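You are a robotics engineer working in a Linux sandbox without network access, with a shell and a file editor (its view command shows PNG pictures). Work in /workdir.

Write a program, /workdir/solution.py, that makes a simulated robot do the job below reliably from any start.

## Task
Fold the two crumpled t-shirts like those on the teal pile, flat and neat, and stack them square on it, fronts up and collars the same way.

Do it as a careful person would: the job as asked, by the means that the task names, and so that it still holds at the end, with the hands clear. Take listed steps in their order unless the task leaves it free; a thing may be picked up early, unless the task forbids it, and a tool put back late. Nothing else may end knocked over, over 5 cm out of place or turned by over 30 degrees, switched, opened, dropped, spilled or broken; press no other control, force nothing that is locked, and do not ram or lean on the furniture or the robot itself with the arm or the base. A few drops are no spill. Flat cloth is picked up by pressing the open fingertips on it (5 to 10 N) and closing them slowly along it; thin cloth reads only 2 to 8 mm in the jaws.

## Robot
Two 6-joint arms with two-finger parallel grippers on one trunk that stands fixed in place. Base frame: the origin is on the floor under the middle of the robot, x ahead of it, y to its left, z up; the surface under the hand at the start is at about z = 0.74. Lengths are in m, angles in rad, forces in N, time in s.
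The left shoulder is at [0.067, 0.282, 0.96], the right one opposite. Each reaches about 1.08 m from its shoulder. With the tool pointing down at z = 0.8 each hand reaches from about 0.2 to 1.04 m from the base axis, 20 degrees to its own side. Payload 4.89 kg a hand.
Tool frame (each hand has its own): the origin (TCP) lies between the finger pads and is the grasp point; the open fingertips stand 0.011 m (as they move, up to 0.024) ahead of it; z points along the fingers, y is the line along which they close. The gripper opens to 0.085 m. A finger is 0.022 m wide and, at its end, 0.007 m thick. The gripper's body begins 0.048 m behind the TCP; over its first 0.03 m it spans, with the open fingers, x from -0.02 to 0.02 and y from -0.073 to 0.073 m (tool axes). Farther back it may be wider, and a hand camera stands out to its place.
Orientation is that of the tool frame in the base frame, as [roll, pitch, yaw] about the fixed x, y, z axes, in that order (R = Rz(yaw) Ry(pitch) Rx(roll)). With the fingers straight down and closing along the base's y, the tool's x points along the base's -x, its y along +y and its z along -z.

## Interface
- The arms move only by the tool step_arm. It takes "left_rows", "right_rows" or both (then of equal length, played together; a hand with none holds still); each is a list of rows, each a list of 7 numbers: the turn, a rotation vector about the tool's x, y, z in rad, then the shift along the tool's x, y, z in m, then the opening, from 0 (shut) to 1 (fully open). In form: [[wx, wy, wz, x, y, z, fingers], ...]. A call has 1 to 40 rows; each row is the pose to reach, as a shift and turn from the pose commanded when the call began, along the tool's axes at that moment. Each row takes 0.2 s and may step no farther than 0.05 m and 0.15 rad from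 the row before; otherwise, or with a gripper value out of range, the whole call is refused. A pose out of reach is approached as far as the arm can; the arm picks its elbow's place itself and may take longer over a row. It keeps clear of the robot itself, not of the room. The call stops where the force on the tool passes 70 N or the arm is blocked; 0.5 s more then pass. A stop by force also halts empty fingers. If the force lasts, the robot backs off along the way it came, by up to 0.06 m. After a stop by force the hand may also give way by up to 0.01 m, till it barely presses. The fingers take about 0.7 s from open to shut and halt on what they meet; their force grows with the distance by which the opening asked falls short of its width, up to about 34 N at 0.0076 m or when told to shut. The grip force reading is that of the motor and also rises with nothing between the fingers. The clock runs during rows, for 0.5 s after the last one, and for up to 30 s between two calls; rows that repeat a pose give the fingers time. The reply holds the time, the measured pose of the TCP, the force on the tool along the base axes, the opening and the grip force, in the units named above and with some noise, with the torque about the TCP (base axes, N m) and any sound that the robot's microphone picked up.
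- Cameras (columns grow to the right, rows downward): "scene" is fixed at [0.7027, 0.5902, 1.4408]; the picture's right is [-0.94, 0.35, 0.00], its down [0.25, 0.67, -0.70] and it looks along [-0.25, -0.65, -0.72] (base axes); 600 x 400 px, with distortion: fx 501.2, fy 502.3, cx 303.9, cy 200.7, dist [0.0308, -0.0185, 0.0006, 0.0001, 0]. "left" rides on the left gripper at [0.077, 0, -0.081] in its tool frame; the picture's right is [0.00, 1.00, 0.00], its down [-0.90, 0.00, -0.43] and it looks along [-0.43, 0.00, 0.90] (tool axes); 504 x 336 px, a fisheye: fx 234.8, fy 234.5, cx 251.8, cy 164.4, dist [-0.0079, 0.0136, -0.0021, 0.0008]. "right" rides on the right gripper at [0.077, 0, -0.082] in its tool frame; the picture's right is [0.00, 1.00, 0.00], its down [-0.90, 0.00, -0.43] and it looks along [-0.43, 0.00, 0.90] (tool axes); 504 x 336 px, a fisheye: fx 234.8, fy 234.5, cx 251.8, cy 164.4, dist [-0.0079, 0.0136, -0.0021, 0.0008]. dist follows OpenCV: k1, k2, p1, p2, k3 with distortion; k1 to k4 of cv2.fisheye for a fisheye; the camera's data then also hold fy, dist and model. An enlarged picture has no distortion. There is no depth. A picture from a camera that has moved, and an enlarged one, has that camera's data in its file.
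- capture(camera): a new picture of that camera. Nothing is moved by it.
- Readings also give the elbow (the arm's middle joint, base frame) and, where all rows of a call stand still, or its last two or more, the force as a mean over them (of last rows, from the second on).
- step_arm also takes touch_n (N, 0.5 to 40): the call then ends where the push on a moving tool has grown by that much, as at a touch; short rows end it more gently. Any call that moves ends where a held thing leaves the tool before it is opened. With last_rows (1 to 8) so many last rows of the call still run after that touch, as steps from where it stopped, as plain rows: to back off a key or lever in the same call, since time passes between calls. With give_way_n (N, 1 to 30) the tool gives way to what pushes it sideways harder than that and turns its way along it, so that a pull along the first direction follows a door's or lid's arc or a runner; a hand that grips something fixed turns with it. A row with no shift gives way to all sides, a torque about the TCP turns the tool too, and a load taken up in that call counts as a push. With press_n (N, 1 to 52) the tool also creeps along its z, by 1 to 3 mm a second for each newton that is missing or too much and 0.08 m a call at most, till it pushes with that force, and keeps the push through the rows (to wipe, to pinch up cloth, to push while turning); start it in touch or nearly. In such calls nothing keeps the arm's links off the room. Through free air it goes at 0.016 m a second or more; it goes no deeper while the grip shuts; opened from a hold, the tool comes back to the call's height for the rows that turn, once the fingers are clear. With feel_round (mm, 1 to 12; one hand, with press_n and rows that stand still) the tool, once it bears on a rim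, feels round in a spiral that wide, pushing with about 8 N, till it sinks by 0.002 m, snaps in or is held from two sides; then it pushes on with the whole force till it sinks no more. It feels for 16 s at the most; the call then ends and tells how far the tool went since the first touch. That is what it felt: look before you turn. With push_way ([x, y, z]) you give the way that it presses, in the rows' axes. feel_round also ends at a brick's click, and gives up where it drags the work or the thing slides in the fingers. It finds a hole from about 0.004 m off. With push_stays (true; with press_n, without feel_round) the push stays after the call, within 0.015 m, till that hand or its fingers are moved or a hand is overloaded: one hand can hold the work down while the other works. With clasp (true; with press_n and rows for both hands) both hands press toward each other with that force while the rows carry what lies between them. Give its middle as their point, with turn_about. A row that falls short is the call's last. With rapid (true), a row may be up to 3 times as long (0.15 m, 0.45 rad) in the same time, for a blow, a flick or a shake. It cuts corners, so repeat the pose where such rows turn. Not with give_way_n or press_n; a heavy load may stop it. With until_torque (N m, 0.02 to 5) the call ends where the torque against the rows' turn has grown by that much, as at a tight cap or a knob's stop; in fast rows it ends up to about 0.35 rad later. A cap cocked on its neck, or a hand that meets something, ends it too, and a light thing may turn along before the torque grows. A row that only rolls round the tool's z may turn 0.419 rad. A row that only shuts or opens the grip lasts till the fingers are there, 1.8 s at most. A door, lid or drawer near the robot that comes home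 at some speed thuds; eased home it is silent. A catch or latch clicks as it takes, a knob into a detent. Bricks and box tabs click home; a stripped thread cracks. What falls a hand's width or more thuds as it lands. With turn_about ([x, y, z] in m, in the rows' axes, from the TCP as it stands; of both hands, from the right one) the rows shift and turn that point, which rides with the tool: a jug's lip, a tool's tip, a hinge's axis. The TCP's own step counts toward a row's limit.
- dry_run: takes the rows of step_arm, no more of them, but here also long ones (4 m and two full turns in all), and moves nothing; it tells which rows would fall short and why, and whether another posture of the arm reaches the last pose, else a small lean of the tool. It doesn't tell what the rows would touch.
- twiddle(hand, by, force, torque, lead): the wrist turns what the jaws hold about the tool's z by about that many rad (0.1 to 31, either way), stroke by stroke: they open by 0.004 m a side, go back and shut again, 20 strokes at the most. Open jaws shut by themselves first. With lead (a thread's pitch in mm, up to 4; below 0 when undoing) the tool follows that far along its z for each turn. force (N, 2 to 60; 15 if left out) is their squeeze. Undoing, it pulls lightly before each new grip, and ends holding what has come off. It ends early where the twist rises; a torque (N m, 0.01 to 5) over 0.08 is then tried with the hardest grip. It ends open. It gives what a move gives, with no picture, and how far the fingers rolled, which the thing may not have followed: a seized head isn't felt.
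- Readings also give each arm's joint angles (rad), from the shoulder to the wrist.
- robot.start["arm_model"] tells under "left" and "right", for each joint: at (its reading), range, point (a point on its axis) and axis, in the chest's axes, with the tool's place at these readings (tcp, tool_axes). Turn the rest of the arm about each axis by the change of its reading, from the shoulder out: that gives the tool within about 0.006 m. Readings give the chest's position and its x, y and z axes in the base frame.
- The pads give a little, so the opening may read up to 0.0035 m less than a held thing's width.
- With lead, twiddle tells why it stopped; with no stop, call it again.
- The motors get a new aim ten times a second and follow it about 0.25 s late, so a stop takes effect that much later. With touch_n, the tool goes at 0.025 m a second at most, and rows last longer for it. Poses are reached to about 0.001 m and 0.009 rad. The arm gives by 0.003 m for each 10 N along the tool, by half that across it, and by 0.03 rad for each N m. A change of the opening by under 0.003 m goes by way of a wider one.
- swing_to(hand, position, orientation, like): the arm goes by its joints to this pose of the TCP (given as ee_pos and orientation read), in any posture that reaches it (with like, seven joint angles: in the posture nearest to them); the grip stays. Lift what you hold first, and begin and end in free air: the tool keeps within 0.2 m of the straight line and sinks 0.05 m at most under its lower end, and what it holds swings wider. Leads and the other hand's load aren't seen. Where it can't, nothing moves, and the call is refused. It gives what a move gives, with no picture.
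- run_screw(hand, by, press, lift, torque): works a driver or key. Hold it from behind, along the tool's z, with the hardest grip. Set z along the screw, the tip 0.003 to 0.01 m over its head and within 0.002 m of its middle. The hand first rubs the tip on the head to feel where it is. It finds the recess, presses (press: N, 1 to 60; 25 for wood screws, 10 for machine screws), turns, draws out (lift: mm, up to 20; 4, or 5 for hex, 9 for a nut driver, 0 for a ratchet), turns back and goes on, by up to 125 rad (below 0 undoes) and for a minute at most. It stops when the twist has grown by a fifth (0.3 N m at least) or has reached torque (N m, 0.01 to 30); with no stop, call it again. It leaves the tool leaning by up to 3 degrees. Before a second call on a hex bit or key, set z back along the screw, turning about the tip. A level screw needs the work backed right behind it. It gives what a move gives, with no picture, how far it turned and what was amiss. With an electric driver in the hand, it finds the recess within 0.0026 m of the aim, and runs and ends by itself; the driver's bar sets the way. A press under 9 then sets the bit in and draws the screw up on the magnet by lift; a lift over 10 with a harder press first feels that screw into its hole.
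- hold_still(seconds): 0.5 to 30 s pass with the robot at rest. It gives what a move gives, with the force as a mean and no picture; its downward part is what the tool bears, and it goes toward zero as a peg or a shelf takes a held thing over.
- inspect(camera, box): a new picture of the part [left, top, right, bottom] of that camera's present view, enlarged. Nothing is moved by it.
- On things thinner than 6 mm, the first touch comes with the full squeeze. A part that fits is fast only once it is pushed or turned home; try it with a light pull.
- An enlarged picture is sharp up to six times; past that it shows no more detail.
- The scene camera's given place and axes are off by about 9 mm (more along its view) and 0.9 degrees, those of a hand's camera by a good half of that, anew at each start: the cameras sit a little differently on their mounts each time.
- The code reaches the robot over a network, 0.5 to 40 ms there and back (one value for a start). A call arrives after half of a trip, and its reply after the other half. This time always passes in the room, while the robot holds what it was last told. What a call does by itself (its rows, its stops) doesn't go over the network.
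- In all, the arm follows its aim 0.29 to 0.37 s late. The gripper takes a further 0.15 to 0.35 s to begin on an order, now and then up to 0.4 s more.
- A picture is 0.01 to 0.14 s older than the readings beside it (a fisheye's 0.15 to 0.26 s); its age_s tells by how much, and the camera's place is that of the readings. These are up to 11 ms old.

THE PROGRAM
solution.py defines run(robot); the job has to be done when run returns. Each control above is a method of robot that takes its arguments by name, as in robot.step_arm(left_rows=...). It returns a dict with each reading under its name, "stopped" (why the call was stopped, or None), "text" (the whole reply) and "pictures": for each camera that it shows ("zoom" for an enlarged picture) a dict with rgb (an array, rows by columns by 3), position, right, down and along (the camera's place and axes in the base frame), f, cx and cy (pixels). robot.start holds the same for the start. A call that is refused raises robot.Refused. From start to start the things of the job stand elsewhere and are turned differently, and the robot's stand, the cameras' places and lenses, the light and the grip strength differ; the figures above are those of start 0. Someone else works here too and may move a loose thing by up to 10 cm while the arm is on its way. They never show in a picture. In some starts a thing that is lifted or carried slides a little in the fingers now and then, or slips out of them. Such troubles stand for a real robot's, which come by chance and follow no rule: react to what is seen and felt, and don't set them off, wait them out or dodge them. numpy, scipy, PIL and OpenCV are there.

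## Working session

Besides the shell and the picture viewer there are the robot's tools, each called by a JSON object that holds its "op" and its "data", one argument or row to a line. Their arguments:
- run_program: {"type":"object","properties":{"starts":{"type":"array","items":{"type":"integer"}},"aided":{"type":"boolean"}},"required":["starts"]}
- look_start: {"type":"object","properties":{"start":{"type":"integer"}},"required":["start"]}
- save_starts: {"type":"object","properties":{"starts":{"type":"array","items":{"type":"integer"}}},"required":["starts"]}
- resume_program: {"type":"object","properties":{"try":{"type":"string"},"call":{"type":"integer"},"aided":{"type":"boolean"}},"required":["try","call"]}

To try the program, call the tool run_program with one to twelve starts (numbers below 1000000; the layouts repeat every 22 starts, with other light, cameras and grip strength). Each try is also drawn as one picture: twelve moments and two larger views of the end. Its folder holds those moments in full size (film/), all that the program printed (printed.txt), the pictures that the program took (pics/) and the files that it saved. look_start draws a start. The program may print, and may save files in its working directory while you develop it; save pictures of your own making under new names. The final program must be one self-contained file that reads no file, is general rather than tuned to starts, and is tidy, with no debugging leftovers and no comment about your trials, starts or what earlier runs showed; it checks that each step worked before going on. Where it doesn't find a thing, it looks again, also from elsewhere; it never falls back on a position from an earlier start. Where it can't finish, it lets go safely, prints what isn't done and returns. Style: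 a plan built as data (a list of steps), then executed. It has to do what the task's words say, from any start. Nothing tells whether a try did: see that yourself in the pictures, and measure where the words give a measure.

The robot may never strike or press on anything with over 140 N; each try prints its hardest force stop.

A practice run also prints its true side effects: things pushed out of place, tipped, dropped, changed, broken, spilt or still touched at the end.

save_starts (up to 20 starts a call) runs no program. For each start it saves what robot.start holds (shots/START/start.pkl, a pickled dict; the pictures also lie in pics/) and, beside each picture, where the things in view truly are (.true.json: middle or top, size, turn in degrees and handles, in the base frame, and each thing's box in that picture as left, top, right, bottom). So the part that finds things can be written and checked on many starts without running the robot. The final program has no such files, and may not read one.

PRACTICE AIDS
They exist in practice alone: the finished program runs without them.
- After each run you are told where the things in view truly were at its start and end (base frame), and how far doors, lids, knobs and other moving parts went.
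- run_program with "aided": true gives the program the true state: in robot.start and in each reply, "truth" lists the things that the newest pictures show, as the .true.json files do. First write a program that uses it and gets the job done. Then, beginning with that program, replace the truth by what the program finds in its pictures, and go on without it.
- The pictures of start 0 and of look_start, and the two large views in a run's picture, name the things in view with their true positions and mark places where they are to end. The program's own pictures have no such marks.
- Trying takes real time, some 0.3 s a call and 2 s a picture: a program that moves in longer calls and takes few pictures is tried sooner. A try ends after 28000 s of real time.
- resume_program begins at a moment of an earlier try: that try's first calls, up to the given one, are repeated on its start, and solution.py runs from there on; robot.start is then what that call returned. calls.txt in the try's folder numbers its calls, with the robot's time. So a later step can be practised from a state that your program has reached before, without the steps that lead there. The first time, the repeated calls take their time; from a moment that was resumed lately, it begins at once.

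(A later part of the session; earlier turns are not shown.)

View /workdir/m.png

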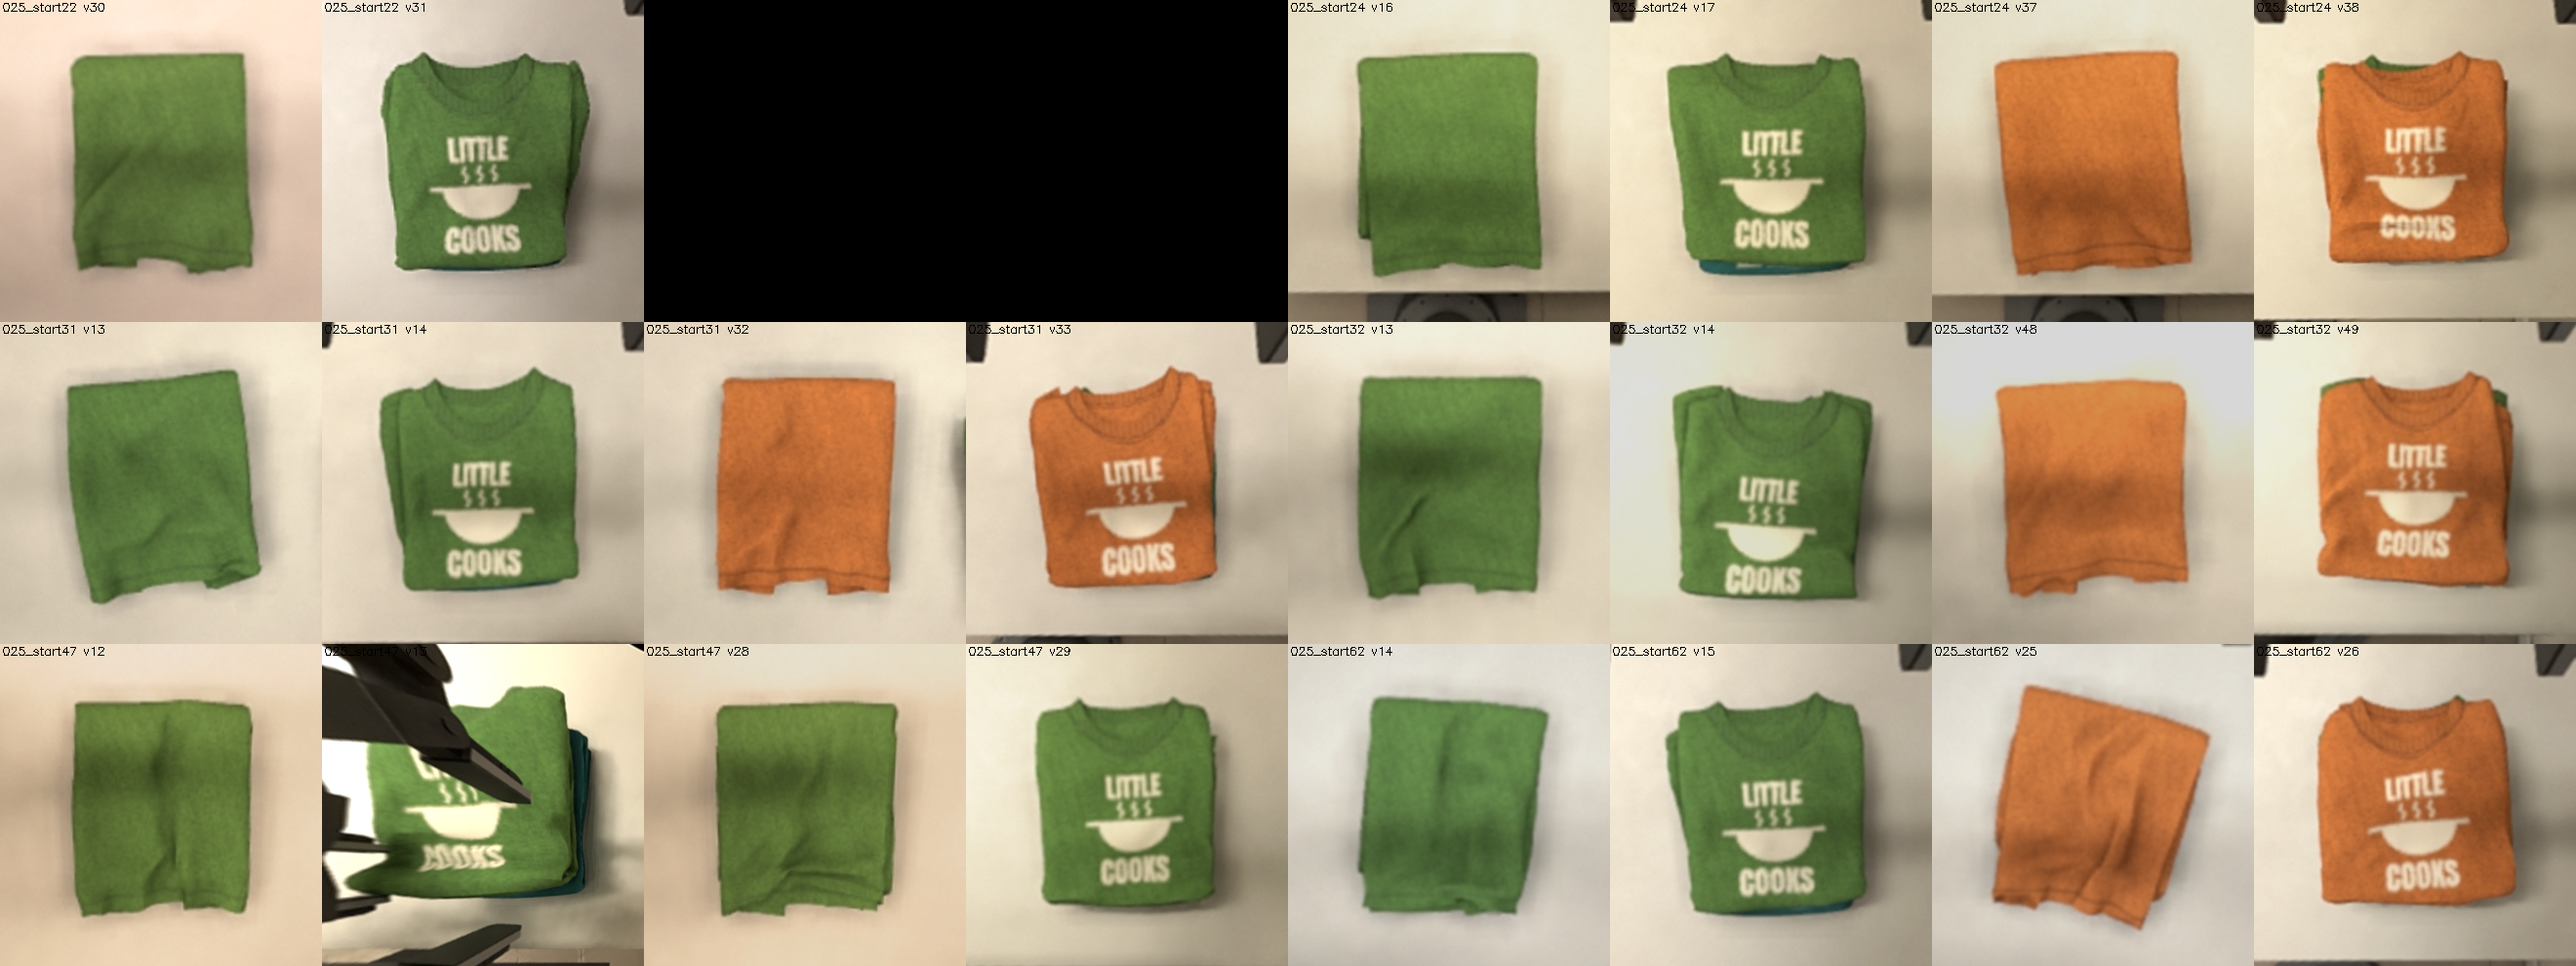

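```bash
cd /workdir; ls; ls dev; wc -l dev/p*.py; cat dev/build.sh; cat dev/p0_head.py dev/p1_arms.py
```

```text
dev
m.png
m2.png
m3.png
m_hand.png
m_scene.png
pics
runs
shots
solution.py
start0
ab.py
base.py
big.py
build.sh
cal_eval.py
cal_test.py
chk.py
dbg.py
ds.py
e1.py
e2.py
e2lib.py
e3.py
e4.py
e5.py
e6.py
e7.py
e8.py
f1.py
f2.py
flaps.py
force.py
g1.py
g2.py
h.py
lg.py
lib.py
mk.py
mock.py
mont.py
old
orc.py
orc2.py
orc3.py
orc_show.py
p0_head.py
p1_arms.py
p2_eyes.py
p2b_shirt.py
p3_cell.py
p4_steps.py
rec.py
sheet.py
st.py
st2.py
state.py
stk.py
t_collar.py
t_hem.py
t_table.py
v13
v20
v25
vis.py
   72 dev/p0_head.py
  169 dev/p1_arms.py
  218 dev/p2_eyes.py
  181 dev/p2b_shirt.py
  296 dev/p3_cell.py
  433 dev/p4_steps.py
 1369 total
#!/bin/bash
# build.sh [extra files]; without any, the tidy version
cd /workdir; P="dev/p0_head.py dev/p1_arms.py dev/p2_eyes.py dev/p2b_shirt.py dev/p3_cell.py dev/p4_steps.py"
if [ $# -eq 0 ]; then cat $P | grep -vE '^\s*(self|cell)\.note\(' > solution.py; else cat $P "$@" > solution.py; fi
python3 -c "import runpy,os; os.chdir('/tmp'); runpy.run_path('/workdir/solution.py')" && date
"""Folds two crumpled t-shirts and stacks them on the teal pile.

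Each shirt is worked open till it lies flat on its front, folded at both sides and in half, and laid on the pile
front up. All is seen with the hand cameras, as outlines on the table. Every step begins with a look that checks
the step before; where that one did not hold, the shirt is laid flat anew.
"""
from collections import namedtuple

import cv2
import numpy as np
from scipy.ndimage import map_coordinates
from scipy.optimize import least_squares
from scipy.spatial.transform import Rotation

HANDS = ("left", "right")
SIDE = {"left": 1, "right": -1}
OTHER = {"left": "right", "right": "left"}
TABLE_Z = 0.74
X, Y = np.array([1.0, 0.0]), np.array([0.0, 1.0])


class Setback(Exception):
    """A move did not work; its step can be tried again."""


class Undone(Setback):
    """The shirt does not lie as the steps so far should have left it."""


def unit(v):
    v = np.asarray(v, float)
    return v / (np.linalg.norm(v) + 1e-12)


def perp(v):
    """v turned a quarter to the left."""
    return np.array([-v[1], v[0]])


def heading(v):
    return float(np.degrees(np.arctan2(v[1], v[0])))


def direction(degrees):
    return np.array([np.cos(np.radians(degrees)), np.sin(np.radians(degrees))])


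def wrap(degrees, period=360):
    return (degrees + period / 2) % period - period / 2


def dist(a, b):
    return float(np.linalg.norm(np.subtract(a, b)))


def over(xy, height):
    """The point that high over the table."""
    return np.array([xy[0], xy[1], TABLE_Z + height])


def turn(axis, degrees):
    return cv2.Rodrigues(unit(axis) * np.radians(degrees))[0]


def polyline(points, spacing=0.006):
    """Evenly spaced points along the line through the given ones."""
    points = np.asarray(points, float)
    run = np.r_[0, np.cumsum(np.linalg.norm(np.diff(points, axis=0), axis=1))]
    at = np.linspace(0, run[-1], max(2, int(round(run[-1] / spacing)) + 1))
    return np.c_[np.interp(at, run, points[:, 0]), np.interp(at, run, points[:, 1])]


ARM_BASE = {"left": np.array([0.06, 0.42]), "right": np.array([0.06, -0.42])}
TIP = 0.024  # places of a hand are those of its shut fingertips, this far ahead of the TCP
SHOULDER_Z, ARM_OFFSET, WRIST_LINK, TOOL_LINK = 0.96, 0.133, 0.1, 0.242 + TIP
ARM_FOLDED, ARM_STRETCHED = 0.175, 0.795  # from the shoulder to the wrist
MOST_LEAN = 38  # degrees; with more the wrist comes near the table
FAST, BRISK, SLOW = 0.135, 0.09, 0.045  # m a row
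JAWS = 0.085


def pointing_down(yaw=0.0, pitch=0.0, roll=0.0):
    """The tool's axes; with yaw 0 the fingers close along y and the camera faces away from the robot."""
    return turn((0, 0, 1), yaw) @ turn((0, 1, 0), -pitch) @ turn((1, 0, 0), roll) @ np.diag([-1.0, 1.0, -1.0])


def arm_plane(hand, xy):
    """Heading (degrees) of the arm that reaches xy, and how far out along it xy lies."""
    d = np.asarray(xy[:2]) - ARM_BASE[hand]
    r = max(np.linalg.norm(d), ARM_OFFSET + 0.01)
    return heading(d) + SIDE[hand] * np.degrees(np.arcsin(ARM_OFFSET / r)), np.sqrt(r * r - ARM_OFFSET ** 2)


def out_of_reach(hand, p, axes):
    """1 for a pose that is too far, -1 for one that is too near, else 0."""
    wrist = p - TOOL_LINK * axes[:, 2]
    way, out = arm_plane(hand, wrist)
    link = WRIST_LINK * unit([-axes[2, 2], axes[:2, 2] @ direction(way)])
    length = np.hypot(out - link[0], wrist[2] - link[1] - SHOULDER_Z)
    return 1 if length > ARM_STRETCHED else -1 if length < ARM_FOLDED or out < ARM_OFFSET else 0


def leaning(hand, p, axes, degrees):
    """The axes with the fingers leant outward, away from the arm's base."""
    return turn((*-perp(direction(arm_plane(hand, p)[0])), 0), degrees) @ axes


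def lean_needed(hand, p, axes=pointing_down()):
    """By how many degrees the fingers have to lean outward (below zero: inward) to reach p."""
    sign = out_of_reach(hand, p, axes)
    low, high = 0.0, 80.0 * sign
    for _ in range(9 * abs(sign)):
        mid = (low + high) / 2
        low, high = (mid, high) if out_of_reach(hand, p, leaning(hand, p, axes, mid)) == sign else (low, mid)
    return high


def reaching(hand, p, axes):
    """The tool's axes nearest to the given ones with which the hand reaches p."""
    return leaning(hand, p, axes, lean_needed(hand, p, axes))


def level_pitch(hand, p, yaw, roll=0):
    """The pitch that does most of the leaning, for a pitch leaves the two fingertips level."""
    return min(range(-35, 36, 5), key=lambda a: 6 * abs(lean_needed(hand, p, pointing_down(yaw, a, roll))) + abs(a))


def clearance(places):
    """The gap, seen from above, between the middle lines of the two arms with their hands at these places."""
    lines = []
    for hand, xy in places.items():
        way = direction(arm_plane(hand, xy)[0])
        wrist = xy[:2] - WRIST_LINK * way
        lines.append(polyline([xy[:2], wrist, wrist + SIDE[hand] * ARM_OFFSET * perp(way), ARM_BASE[hand]], 0.02))
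    return np.linalg.norm(lines[0][:, None] - lines[1], axis=2).min()


def workable(places):
    """Whether the hands get down to these places on the table."""
    return all(abs(lean_needed(h, over(xy, 0))) <= MOST_LEAN for h, xy in places.items())


def handiest(xy):
    return min(HANDS, key=lambda h: dist(xy, ARM_BASE[h]))


class Aim:
    """Where a hand is to go and how wide it is to open; what is None stays. The tool leans where it must to reach."""

    def __init__(self, p=None, yaw=None, pitch=None, roll=None, width=None):
        self.p, self.angles, self.width = p, (yaw, pitch, roll), width

    def angles_after(self, before):
        return np.array([old if new is None else new for old, new in zip(before, self.angles)], float)


class Arms:
    """Turns aims in the base frame into rows for step_arm."""

    def __init__(self, robot):
        self.robot, self.reading = robot, robot.start
        self.width = {h: self.opening(h) for h in HANDS}
        self.angles = {h: np.array([wrap(heading(self.axes(h)[:2, 1]) - 90), 0, 0]) for h in HANDS}

    def place(self, hand):
        return self.reading[hand + "_ee_pos"] + TIP * self.axes(hand)[:, 2]

    def axes(self, hand):
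        return Rotation.from_euler("xyz", self.reading[hand + "_orientation"]).as_matrix()

    def yaw(self, hand):
        return self.angles[hand][0]

    def opening(self, hand):
        return self.reading[hand + "_opening"]

    def move(self, *legs, step=FAST, hold=0, **options):
        """Runs through the legs, each a dict of aims by hand, with "step" or "rows" if it has its own pace."""
        if max(leg.get("step", step) for leg in legs) > SLOW:
            options["rapid"] = True
        tracks, self.angles = self._tracks(legs, step, 0.42 if "rapid" in options else 0.14)
        tracks = {h: t + t[-1:] * hold for h, t in tracks.items()}
        for first in range(0, max(map(len, tracks.values())), 40):
            part = {h: t[first:first + 40] for h, t in tracks.items()}
            self.reading = self.robot.step_arm(**self._rows(part), **options)
            self.width.update({h: t[-1][2] for h, t in part.items()})
            if self.reading["stopped"]:
                break
        return self.reading["stopped"]

    def have_room(self, *legs):
        """Whether the arms could run through the legs without meeting; nothing moves."""
        tracks = {h: t[::-1 - len(t) // 40][::-1] for h, t in self._tracks(legs, SLOW, 0.42)[0].items()}
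        return "would meet" not in self.robot.dry_run(**self._rows(tracks))["text"]

    def _tracks(self, legs, step, turn_a_row):
        """The poses, row by row, of the hands that the legs name, and the angles that they end with."""
        hands = [h for h in HANDS if any(h in leg for leg in legs)]
        tracks, angles = {h: [(self.place(h), self.axes(h), self.width[h])] for h in hands}, dict(self.angles)
        for leg in legs:
            aims, pace = {h: leg.get(h, Aim()) for h in hands}, leg.get("step", step)
            least = [int(dist(tracks[h][-1][0], aim.p) / pace) for h, aim in aims.items() if aim.p is not None]
            for count in range(max([leg.get("rows", 1)] + least), 200):
                pieces = {h: self._piece(h, tracks[h][-1], angles[h], aim, count) for h, aim in aims.items()}
                if all(self._within(tracks[h][-1:] + pieces[h], pace, turn_a_row) for h in hands):
                    break
            for h, aim in aims.items():
                tracks[h] += pieces[h]
                angles[h] = aim.angles_after(angles[h])
        return {h: t[1:] for h, t in tracks.items()}, angles

    @staticmethod
    def _piece(hand, start, angles0, aim, count):
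        """So many poses from start to the aim."""
        p0, axes0, width0 = start
        p1 = p0 if aim.p is None else np.asarray(aim.p, float)
        width1 = width0 if aim.width is None else aim.width
        angles1 = aim.angles_after(angles0)

        def plain(share):
            return reaching(hand, p0 + share * (p1 - p0), pointing_down(*(angles0 + share * (angles1 - angles0))))

        off = Rotation.from_matrix(plain(0).T @ axes0).as_rotvec()
        fading = aim.p is not None or aim.angles != (None, None, None)
        return [(p0 + s * (p1 - p0), plain(s) @ Rotation.from_rotvec(off * (1 - s * fading)).as_matrix(),
                 width0 + s * (width1 - width0)) for s in np.arange(1, count + 1) / count]

    @staticmethod
    def _within(track, shift, angle):
        return all(dist(a[0], b[0]) <= shift + 1e-6 and np.trace(a[1].T @ b[1]) >= 1 + 2 * np.cos(angle)
                   for a, b in zip(track, track[1:]))

    def _rows(self, tracks):
        rows = {}
        for hand, track in tracks.items():
            tcp, axes0 = self.reading[hand + "_ee_pos"], self.axes(hand)
            rows[hand + "_rows"] = [[*Rotation.from_matrix(axes0.T @ axes).as_rotvec().tolist(),
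                                     *(axes0.T @ (p - TIP * axes[:, 2] - tcp)).tolist(),
                                     float(np.clip(width / JAWS, 0, 1))] for p, axes, width in track]
        return rows
```

```bash
cd /workdir; cat dev/p3_cell.py
```

```text
# ---------------------------------------------------------------- looking, pinching, laying down

CAMERA_IN_TOOL, CAMERA_TILT = np.array([0.077, 0.0, -0.081 - TIP]), 25.5
SURVEY_POSES = [((0.55, 0.30, 1.2), (0, -8, 0)), ((0.62, 0.22, 1.03), (-80, -20, 0)), ((0.46, 0.25, 0.98), (0, 20, 0)),
                ((0.62, 0.33, 1.1), (60, -30, 0)), ((0.59, 0.32, 1.08), (0, -20, -30))]  # the left hand's; mirrored
COLOURS = ("green", "orange")
HELD = 0.0015  # the jaws read more than this with cloth in them
WALL_GAP = 0.11  # what a hand with its camera, or a wrist, takes up
NEAREST_WRIST = 0.21  # ahead of the robot's middle
TIME_LIMIT = 1200
SIDE_BY_SIDE = {"left": -90, "right": 90}  # the yaws with which the hands get nearest to each other


class Pinch:
    """A place to pinch: the fingers close along `across` from that width, while the hand shifts by sweep."""

    def __init__(self, xy, inward, across, width, sweep, height=0.0):
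        self.xy, self.inward, self.across, self.width, self.sweep = xy, inward, across, width, sweep
        self.height = height

    @property
    def end(self):
        return self.xy + self.sweep

    def deeper(self):
        return Pinch(self.xy + 0.009 * self.inward, self.inward, self.across, self.width + 0.004, self.sweep,
                     self.height)


def corner_pinch(point, inward, inset=0.022, height=0.0):
    """Gathers a ridge that runs into the corner."""
    across = perp(inward)
    return Pinch(point + inset * inward - 0.005 * across, inward, across, 0.042, 0.01 * across, height)


def edge_pinch(point, inward, depth=0.026, gap=0.008, height=0.0):
    """One finger stays on the cloth, that far from its edge; the other sweeps the edge up to it."""
    width = depth + gap
    return Pinch(point + (depth - width / 2) * inward, inward, inward, width, width / 2 * inward, height)


def by_side(pinches):
    return dict(zip(HANDS, sorted(pinches, key=lambda p: -p.xy[1])))


def abreast(hands, centre, across, width, height, **angles):
    """Aims for one hand at centre or for both, width apart; across leads from the right hand to the left."""
    return {h: Aim(over(centre + SIDE[h] * width / 2 * across, height), **{k: a[h] for k, a in angles.items()})
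            for h in hands}


class Cell:
    """The robot at the table: what it knows of it, and the moves that all steps share."""

    def __init__(self, robot):
        self.robot, self.arms = robot, Arms(robot)
        self.mounts = {h: np.zeros(6) for h in HANDS}
        self.table = self.pile = self.middle = self.last_look = None
        self.home = None  # the pile's frame before it was slid away
        self.places = {}  # by colour
        self.stacked = []  # for each shirt laid on the pile: its colour, and the pile's two ends in its own axes

    def out_of_time(self):
        return self.arms.reading["time"] > TIME_LIMIT

    def capture(self, hand):
        return View(hand, self.robot.capture(camera=hand)["pictures"][hand], self.mounts[hand])

    def survey(self):
        """Finds the cameras' mounts, the pile, the shirts and the table, and picks the middle of the work."""
        self.mounts = {h: np.zeros(6) for h in HANDS}
        views = [View(h, self.robot.start["pictures"][h]) for h in HANDS]
        for shift in ((0, 0, 0), (0.1, 0.2, 0.05), (-0.1, 0.1, 0.1)):
            for place, (yaw, pitch, roll) in SURVEY_POSES:
                self.arms.move({h: Aim(np.add(place, shift) * (1, SIDE[h], 1), SIDE[h] * yaw, pitch, SIDE[h] * roll,
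                                       JAWS) for h in HANDS}, hold=2)
                views += [self.capture(h) for h in HANDS]
            mounts = find_mounts(views[-12:])
            placed = [View(v.hand, v.picture, mounts[v.hand]) for v in views[-10:]]
            found = {c: [s for s in (find_shape(v, c, None, 0.03) for v in placed[:6]) if s]
                     for c in ("teal", *COLOURS)}
            if all(found.values()):
                break
        else:
            raise Setback("the pile and the two shirts are not all to be seen")
        best = {c: max(shapes, key=lambda s: (s.whole, -dist(s.centre, s.view.origin[:2])))
                for c, shapes in found.items()}
        self.mounts, self.places = mounts, {c: shape.centre for c, shape in best.items()}
        self.table = table = Table(placed, list(self.places.values()))
        self.pile = fit_pile(best["teal"])
        self.middle = np.array([np.clip(0.56, table.near + 0.245, table.far - 0.38),
                                np.clip(0.0, self.places["teal"][1] + 0.395, table.left - 0.58)])
        self.note("survey", self.places, vars(self.table), self.middle, self.pile.origin, heading(self.pile.up))

    def top(self):
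        """The pile's height."""
        return PILE_HEIGHT + THICKNESS * len(self.stacked)

    def top_colour(self):
        return self.stacked[-1][0] if self.stacked else "teal"

    def free(self, xy):
        """Whether this point is on the table, clear of the pile, and leaves a hand room before the wall."""
        return self.table.holds(xy, 0.008) and xy[0] < self.table.far - WALL_GAP \
            and beyond_folded(self.pile, xy) > 0.045

    def can_pinch(self, pinches, gap=0.118):
        places = {h: p.xy for h, p in pinches.items()}
        apart = len(places) < 2 or clearance(places) > gap
        return apart and workable(places) and all(map(self.free, places.values()))

    def resting(self, hand):
        y = self.middle[1] + SIDE[hand] * 0.42 if self.table else SIDE[hand] * 0.42
        return Aim((0.45, y, 1.1), 0, 0, 0)

    def alone(self, hand, aim):
        """A leg for that hand, with the other one out of its way."""
        return {hand: aim, OTHER[hand]: self.resting(OTHER[hand])}

    @staticmethod
    def viewpoint(hand, xy, height):
        """From that high, as nearly straight above xy as the hand reaches."""
        for back in np.arange(0.0, 0.6, 0.03):
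            origin = over(xy - back * unit(xy - ARM_BASE[hand]), height)
            pitch = np.degrees(np.arctan2(xy[0] - origin[0], height)) + 13 - CAMERA_TILT
            place = origin - pointing_down(0, pitch) @ CAMERA_IN_TOOL
            if out_of_reach(hand, place, pointing_down(0, pitch)) <= 0:
                break
        return Aim(place, 0, pitch, 0, JAWS)

    def look(self, colour, height=0.56, level=0.004):
        """The outline of that shirt, at that level; looks again, also from elsewhere, till all of it is in view."""
        if self.last_look and self.last_look[:3] == (colour, level, self.arms.reading["time"]):
            return self.last_look[3]
        spots = [self.places[colour]] + [self.middle + [0.08, y] for y in (0.0, 0.4, -0.4)]
        shape = None
        for attempt in range(6):
            xy = np.minimum(shape.centre if shape else spots[attempt % len(spots)], (self.table.far - WALL_GAP, 1.0))
            eye = handiest(xy)
            self.arms.move(self.alone(eye, self.viewpoint(eye, xy, height + 0.04 * min(attempt, 3))), hold=2)
            shape = find_shape(self.capture(eye), colour, self.table, level)
            if shape and (shape.whole or attempt >= 2):
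                self.places[colour] = shape.centre
                self.last_look = colour, level, self.arms.reading["time"], shape
                self.note("look", shape)
                return shape
        raise Setback(f"the {colour} shirt is not to be seen")

    def trailing(self, ends, way, degrees):
        """The rolls with which the fingertips trail behind hands that go that way, if their wrists have room."""
        xs = [xy[0] for xy in ends.values()]
        room = self.table.far - WALL_GAP + 0.02 - max(xs) if way[0] > 0 else min(xs) - NEAREST_WRIST
        degrees = min(degrees, np.degrees(np.arcsin(np.clip(room / (TOOL_LINK * abs(way[0]) + 1e-6), 0, 1))))
        return {h: -degrees * float(way @ direction(self.arms.yaw(h) + 90)) for h in ends}

    def pinch(self, pinches, wishes=None, pitches=None):
        """Presses the open fingertips on the cloth and closes them along it; an empty hand tries again farther in.

        Each hand takes the yaw nearer to its wish. Gives the places that the hands hold."""
        arms, pinches = self.arms, dict(pinches)
        if not workable({h: p.xy for h, p in pinches.items()}) or \
                max(p.xy[0] for p in pinches.values()) > self.table.far - WALL_GAP:
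            raise Setback("a place to pinch is out of reach")
        wishes = wishes or {h: arm_plane(h, p.xy)[0] for h, p in pinches.items()}
        yaws = {h: wishes[h] + wrap(heading(p.across) - 90 - wishes[h], 180) for h, p in pinches.items()}
        pitches = pitches or {h: level_pitch(h, over(p.xy, p.height), yaws[h]) for h, p in pinches.items()}
        if np.ptp(list(yaws.values())) < 20:  # of hands that face the same way, the near one leans off the far one
            pitches[min(pinches, key=lambda h: pinches[h].xy[0])] = max(pitches.values(), key=abs)
        first = {h: Aim(over(pinches[h].xy, pinches[h].height + 0.11), yaws[h], pitches[h], 0, pinches[h].width)
                 if h in pinches else self.resting(h) for h in HANDS}
        floor = {h: p.height + 0.011 * abs(np.sin(np.radians(pitches[h]))) for h, p in pinches.items()}
        empty = dict(pinches)
        for force in (7, 9, 10):
            arms.move(first, {"step": 0.06, **{h: Aim(over(p.xy, floor[h] + 0.015)) for h, p in empty.items()}},
                      {h: Aim(over(p.xy, floor[h] + 0.004)) for h, p in empty.items()}, hold=1)
            self.note("over", {h: (p.xy.round(3), arms.angles[h].round()) for h, p in empty.items()})
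            if any(dist(arms.place(h), over(p.xy, floor[h])) > 0.03 for h, p in empty.items()):
                raise Setback("a hand did not get to the cloth")
            arms.move({"rows": 3, **{h: Aim(over(p.xy, floor[h] + 0.002)) for h, p in empty.items()}},
                      {"rows": 5, **{h: Aim(over(p.end, floor[h] + 0.005), width=0.0) for h, p in empty.items()}},
                      step=SLOW, hold=2, press_n=force)
            self.note("pinched")
            empty = {h: p.deeper() for h, p in empty.items() if arms.opening(h) < HELD}
            if not empty:
                return {h: p.end for h, p in pinches.items()}
            pinches.update(empty)
            first = {"rows": 4, **{h: Aim(over(p.xy, floor[h] + 0.035), width=p.width) for h, p in empty.items()}}
        raise Setback(f"the {' and the '.join(empty)} hand got no cloth")

    def holding(self):
        return [h for h in HANDS if self.arms.width[h] == 0 and self.arms.opening(h) >= HELD]

    def carry(self, *legs, **options):
        """A move with cloth in the hands that it names."""
        stopped = self.arms.move(*legs, **options)
        self.note("carried")
        if any(h in leg and h not in self.holding() for leg in legs for h in HANDS):
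            raise Setback("the cloth has slipped from a hand")
        if stopped and "touch_n" not in options and \
                any(dist(self.arms.place(h), legs[-1][h].p) > 0.025 for h in HANDS if h in legs[-1]):
            raise Setback(stopped)

    def parting(self, ends, width, away):
        """The legs that open the hands at these aims and lift them off the cloth, aslant toward away."""
        def lifted(shift, height, righting):
            aims = {}
            for h, end in ends.items():
                roll = end.angles[2]
                trails = roll * (away @ direction(self.arms.yaw(h) + 90)) <= 0
                aims[h] = Aim(end.p + np.r_[shift * away, height], roll=roll * (1 - righting * trails), width=width)
            return aims

        return [{"rows": 2, **lifted(0, 0.004, 0)}, {"rows": 2, **lifted(0, 0.004, 0)},
                {"rows": 2, **lifted(1, 0.025, 0.3)}, {"step": BRISK, **lifted(1.2, 0.11, 1)}]

    def let_go(self, hands, width=0.042, away=0 * X):
        ends = {h: Aim(self.arms.place(h), roll=self.arms.angles[h][2]) for h in hands}
        self.arms.move(*self.parting(ends, width, away))

    def roomy(self, routes, width, away):
        """The first of these lists of legs that leaves the arms room, also to let go at its end."""
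        for legs in routes:
            beyond = {h: Aim(aim.p + np.r_[0.6 * away, 0]) for h, aim in legs[-1].items()}
            if self.arms.have_room(*legs, beyond, *self.parting(legs[-1], width, away)):
                break
        self.note("route", [r is legs for r in routes])
        return legs

    def empty_hands(self):
        """Puts down over the middle what hangs from the hands, and opens them."""
        arms, self.last_look = self.arms, None
        high = [h for h in self.holding() if arms.place(h)[2] > TABLE_Z + 0.16]
        if high:
            idle = {h: self.resting(h) for h in HANDS if h not in high}
            arms.move({**idle, **{h: Aim(over(arms.place(h), 0.45), pitch=0, roll=0) for h in high}},
                      abreast(high, self.middle + 0.2 * X, Y, 0.3 * (len(high) - 1), 0.45),
                      abreast(high, self.middle - 0.15 * X, Y, 0.3 * (len(high) - 1), 0.04), step=BRISK)
        low = [h for h in HANDS if arms.width[h] == 0 or arms.place(h)[2] < TABLE_Z + 0.1]
        if low:
            self.let_go(low)

    def lay_line(self, hand):
        """Lets the shirt hang from one hand and draws it out along the table; gives the way that it was drawn."""
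        way = SIDE[hand] * Y
        centre = np.maximum(self.middle, (0, self.pile.origin[1] + 0.42))
        start, end = centre - 0.2 * way, centre + 0.23 * way
        here = self.arms.place(hand)[:2]
        past_pile = beyond_folded(self.pile, here) < 0.06
        self.carry({hand: Aim(over(here, 0.5) if past_pile else over((here + start) / 2, 0.38))},
                   {hand: Aim(over(start - 0.05 * way, 0.55), arm_plane(hand, self.middle)[0], 0)},
                   {"rows": 2, hand: Aim()}, {"step": BRISK, hand: Aim(over(start, 0.44))},
                   {"step": BRISK, hand: Aim(over(end - 0.05 * way, 0.045))},
                   {"step": SLOW, hand: Aim(over(end, 0.016))}, step=0.12)
        self.let_go([hand])
        return way

    def spread(self, pinches, most, drop, way, span, tilt):
        """Hangs the shirt from both hands, pulls it taut (no wider than most) and lays it down, drawing it that way.

        drop is its length below the hands; span is where, along way, they begin and end. Gives way back."""
        arms = self.arms
        swing = wrap(90 - heading(pinches["left"].xy - pinches["right"].xy))
        held = self.pinch(pinches, {h: -SIDE[h] * 40 - swing / 2 for h in HANDS})
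        line, width = unit(held["left"] - held["right"]), dist(*held.values()) - 0.01
        self.carry(abreast(HANDS, sum(held.values()) / 2, line, width, 0.18),
                   abreast(HANDS, self.middle, Y, width, drop + 0.06, yaw={h: arms.yaw(h) + swing for h in HANDS},
                           pitch=dict.fromkeys(HANDS, 0)), step=0.11)
        self.carry(abreast(HANDS, self.middle, Y, max(most, width + 0.004), drop + 0.06), step=SLOW, touch_n=2.2)
        width = dist(arms.place("left"), arms.place("right")) - 0.006
        start, end = (self.middle + s * way for s in span)
        self.carry(abreast(HANDS, start, Y, width, drop + 0.025), {"rows": 2, "left": Aim()},
                   {"step": 0.07, **abreast(HANDS, end - 0.04 * way, Y, width, 0.036,
                                            roll=self.trailing(dict.fromkeys(HANDS, end), way, tilt))},
                   {"step": SLOW, **abreast(HANDS, end, Y, width, 0.012)}, step=BRISK)
        self.let_go(HANDS, *((0.03, 0.03 * way) if tilt else ()))
        return way

    def fold(self, pinches, point, way, wishes, level, rise):
        """Carries the pinched places to their mirror images, that high, in the line through point across way."""
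        held = self.pinch(pinches, wishes)
        radii = {h: (point - xy) @ way for h, xy in held.items()}
        pitches = {h: self.arms.angles[h][1] for h in held}
        shares = np.linspace(0, 1, 3 + int(np.pi * max(radii.values()) / 0.04))[1:]

        def route(tilt, near_righting):
            righting = {h: near_righting if held[h][0] < held[OTHER[h]][0] else 1 for h in held}
            rolls = self.trailing({h: held[h] + 2 * radii[h] * way for h in held}, way, tilt)
            return [{h: Aim(over(held[h] + r * (1 - np.cos(np.pi * s)) * way,
                                 rise * r * np.sin(np.pi * s) + level * s + 0.004 * (1 - s)),
                            pitch=pitches[h] * (1 - righting[h] * s), roll=rolls[h] * max(0, 2 * s - 1))
                     for h, r in radii.items()} for s in shares]

        routes = [route(30, 1), route(30, 0.5), route(15, 1), route(15, 0)]
        self.carry(*self.roomy(routes, 0.024, 0.02 * way), step=SLOW)
        self.let_go(HANDS, 0.024, 0.02 * way)
```

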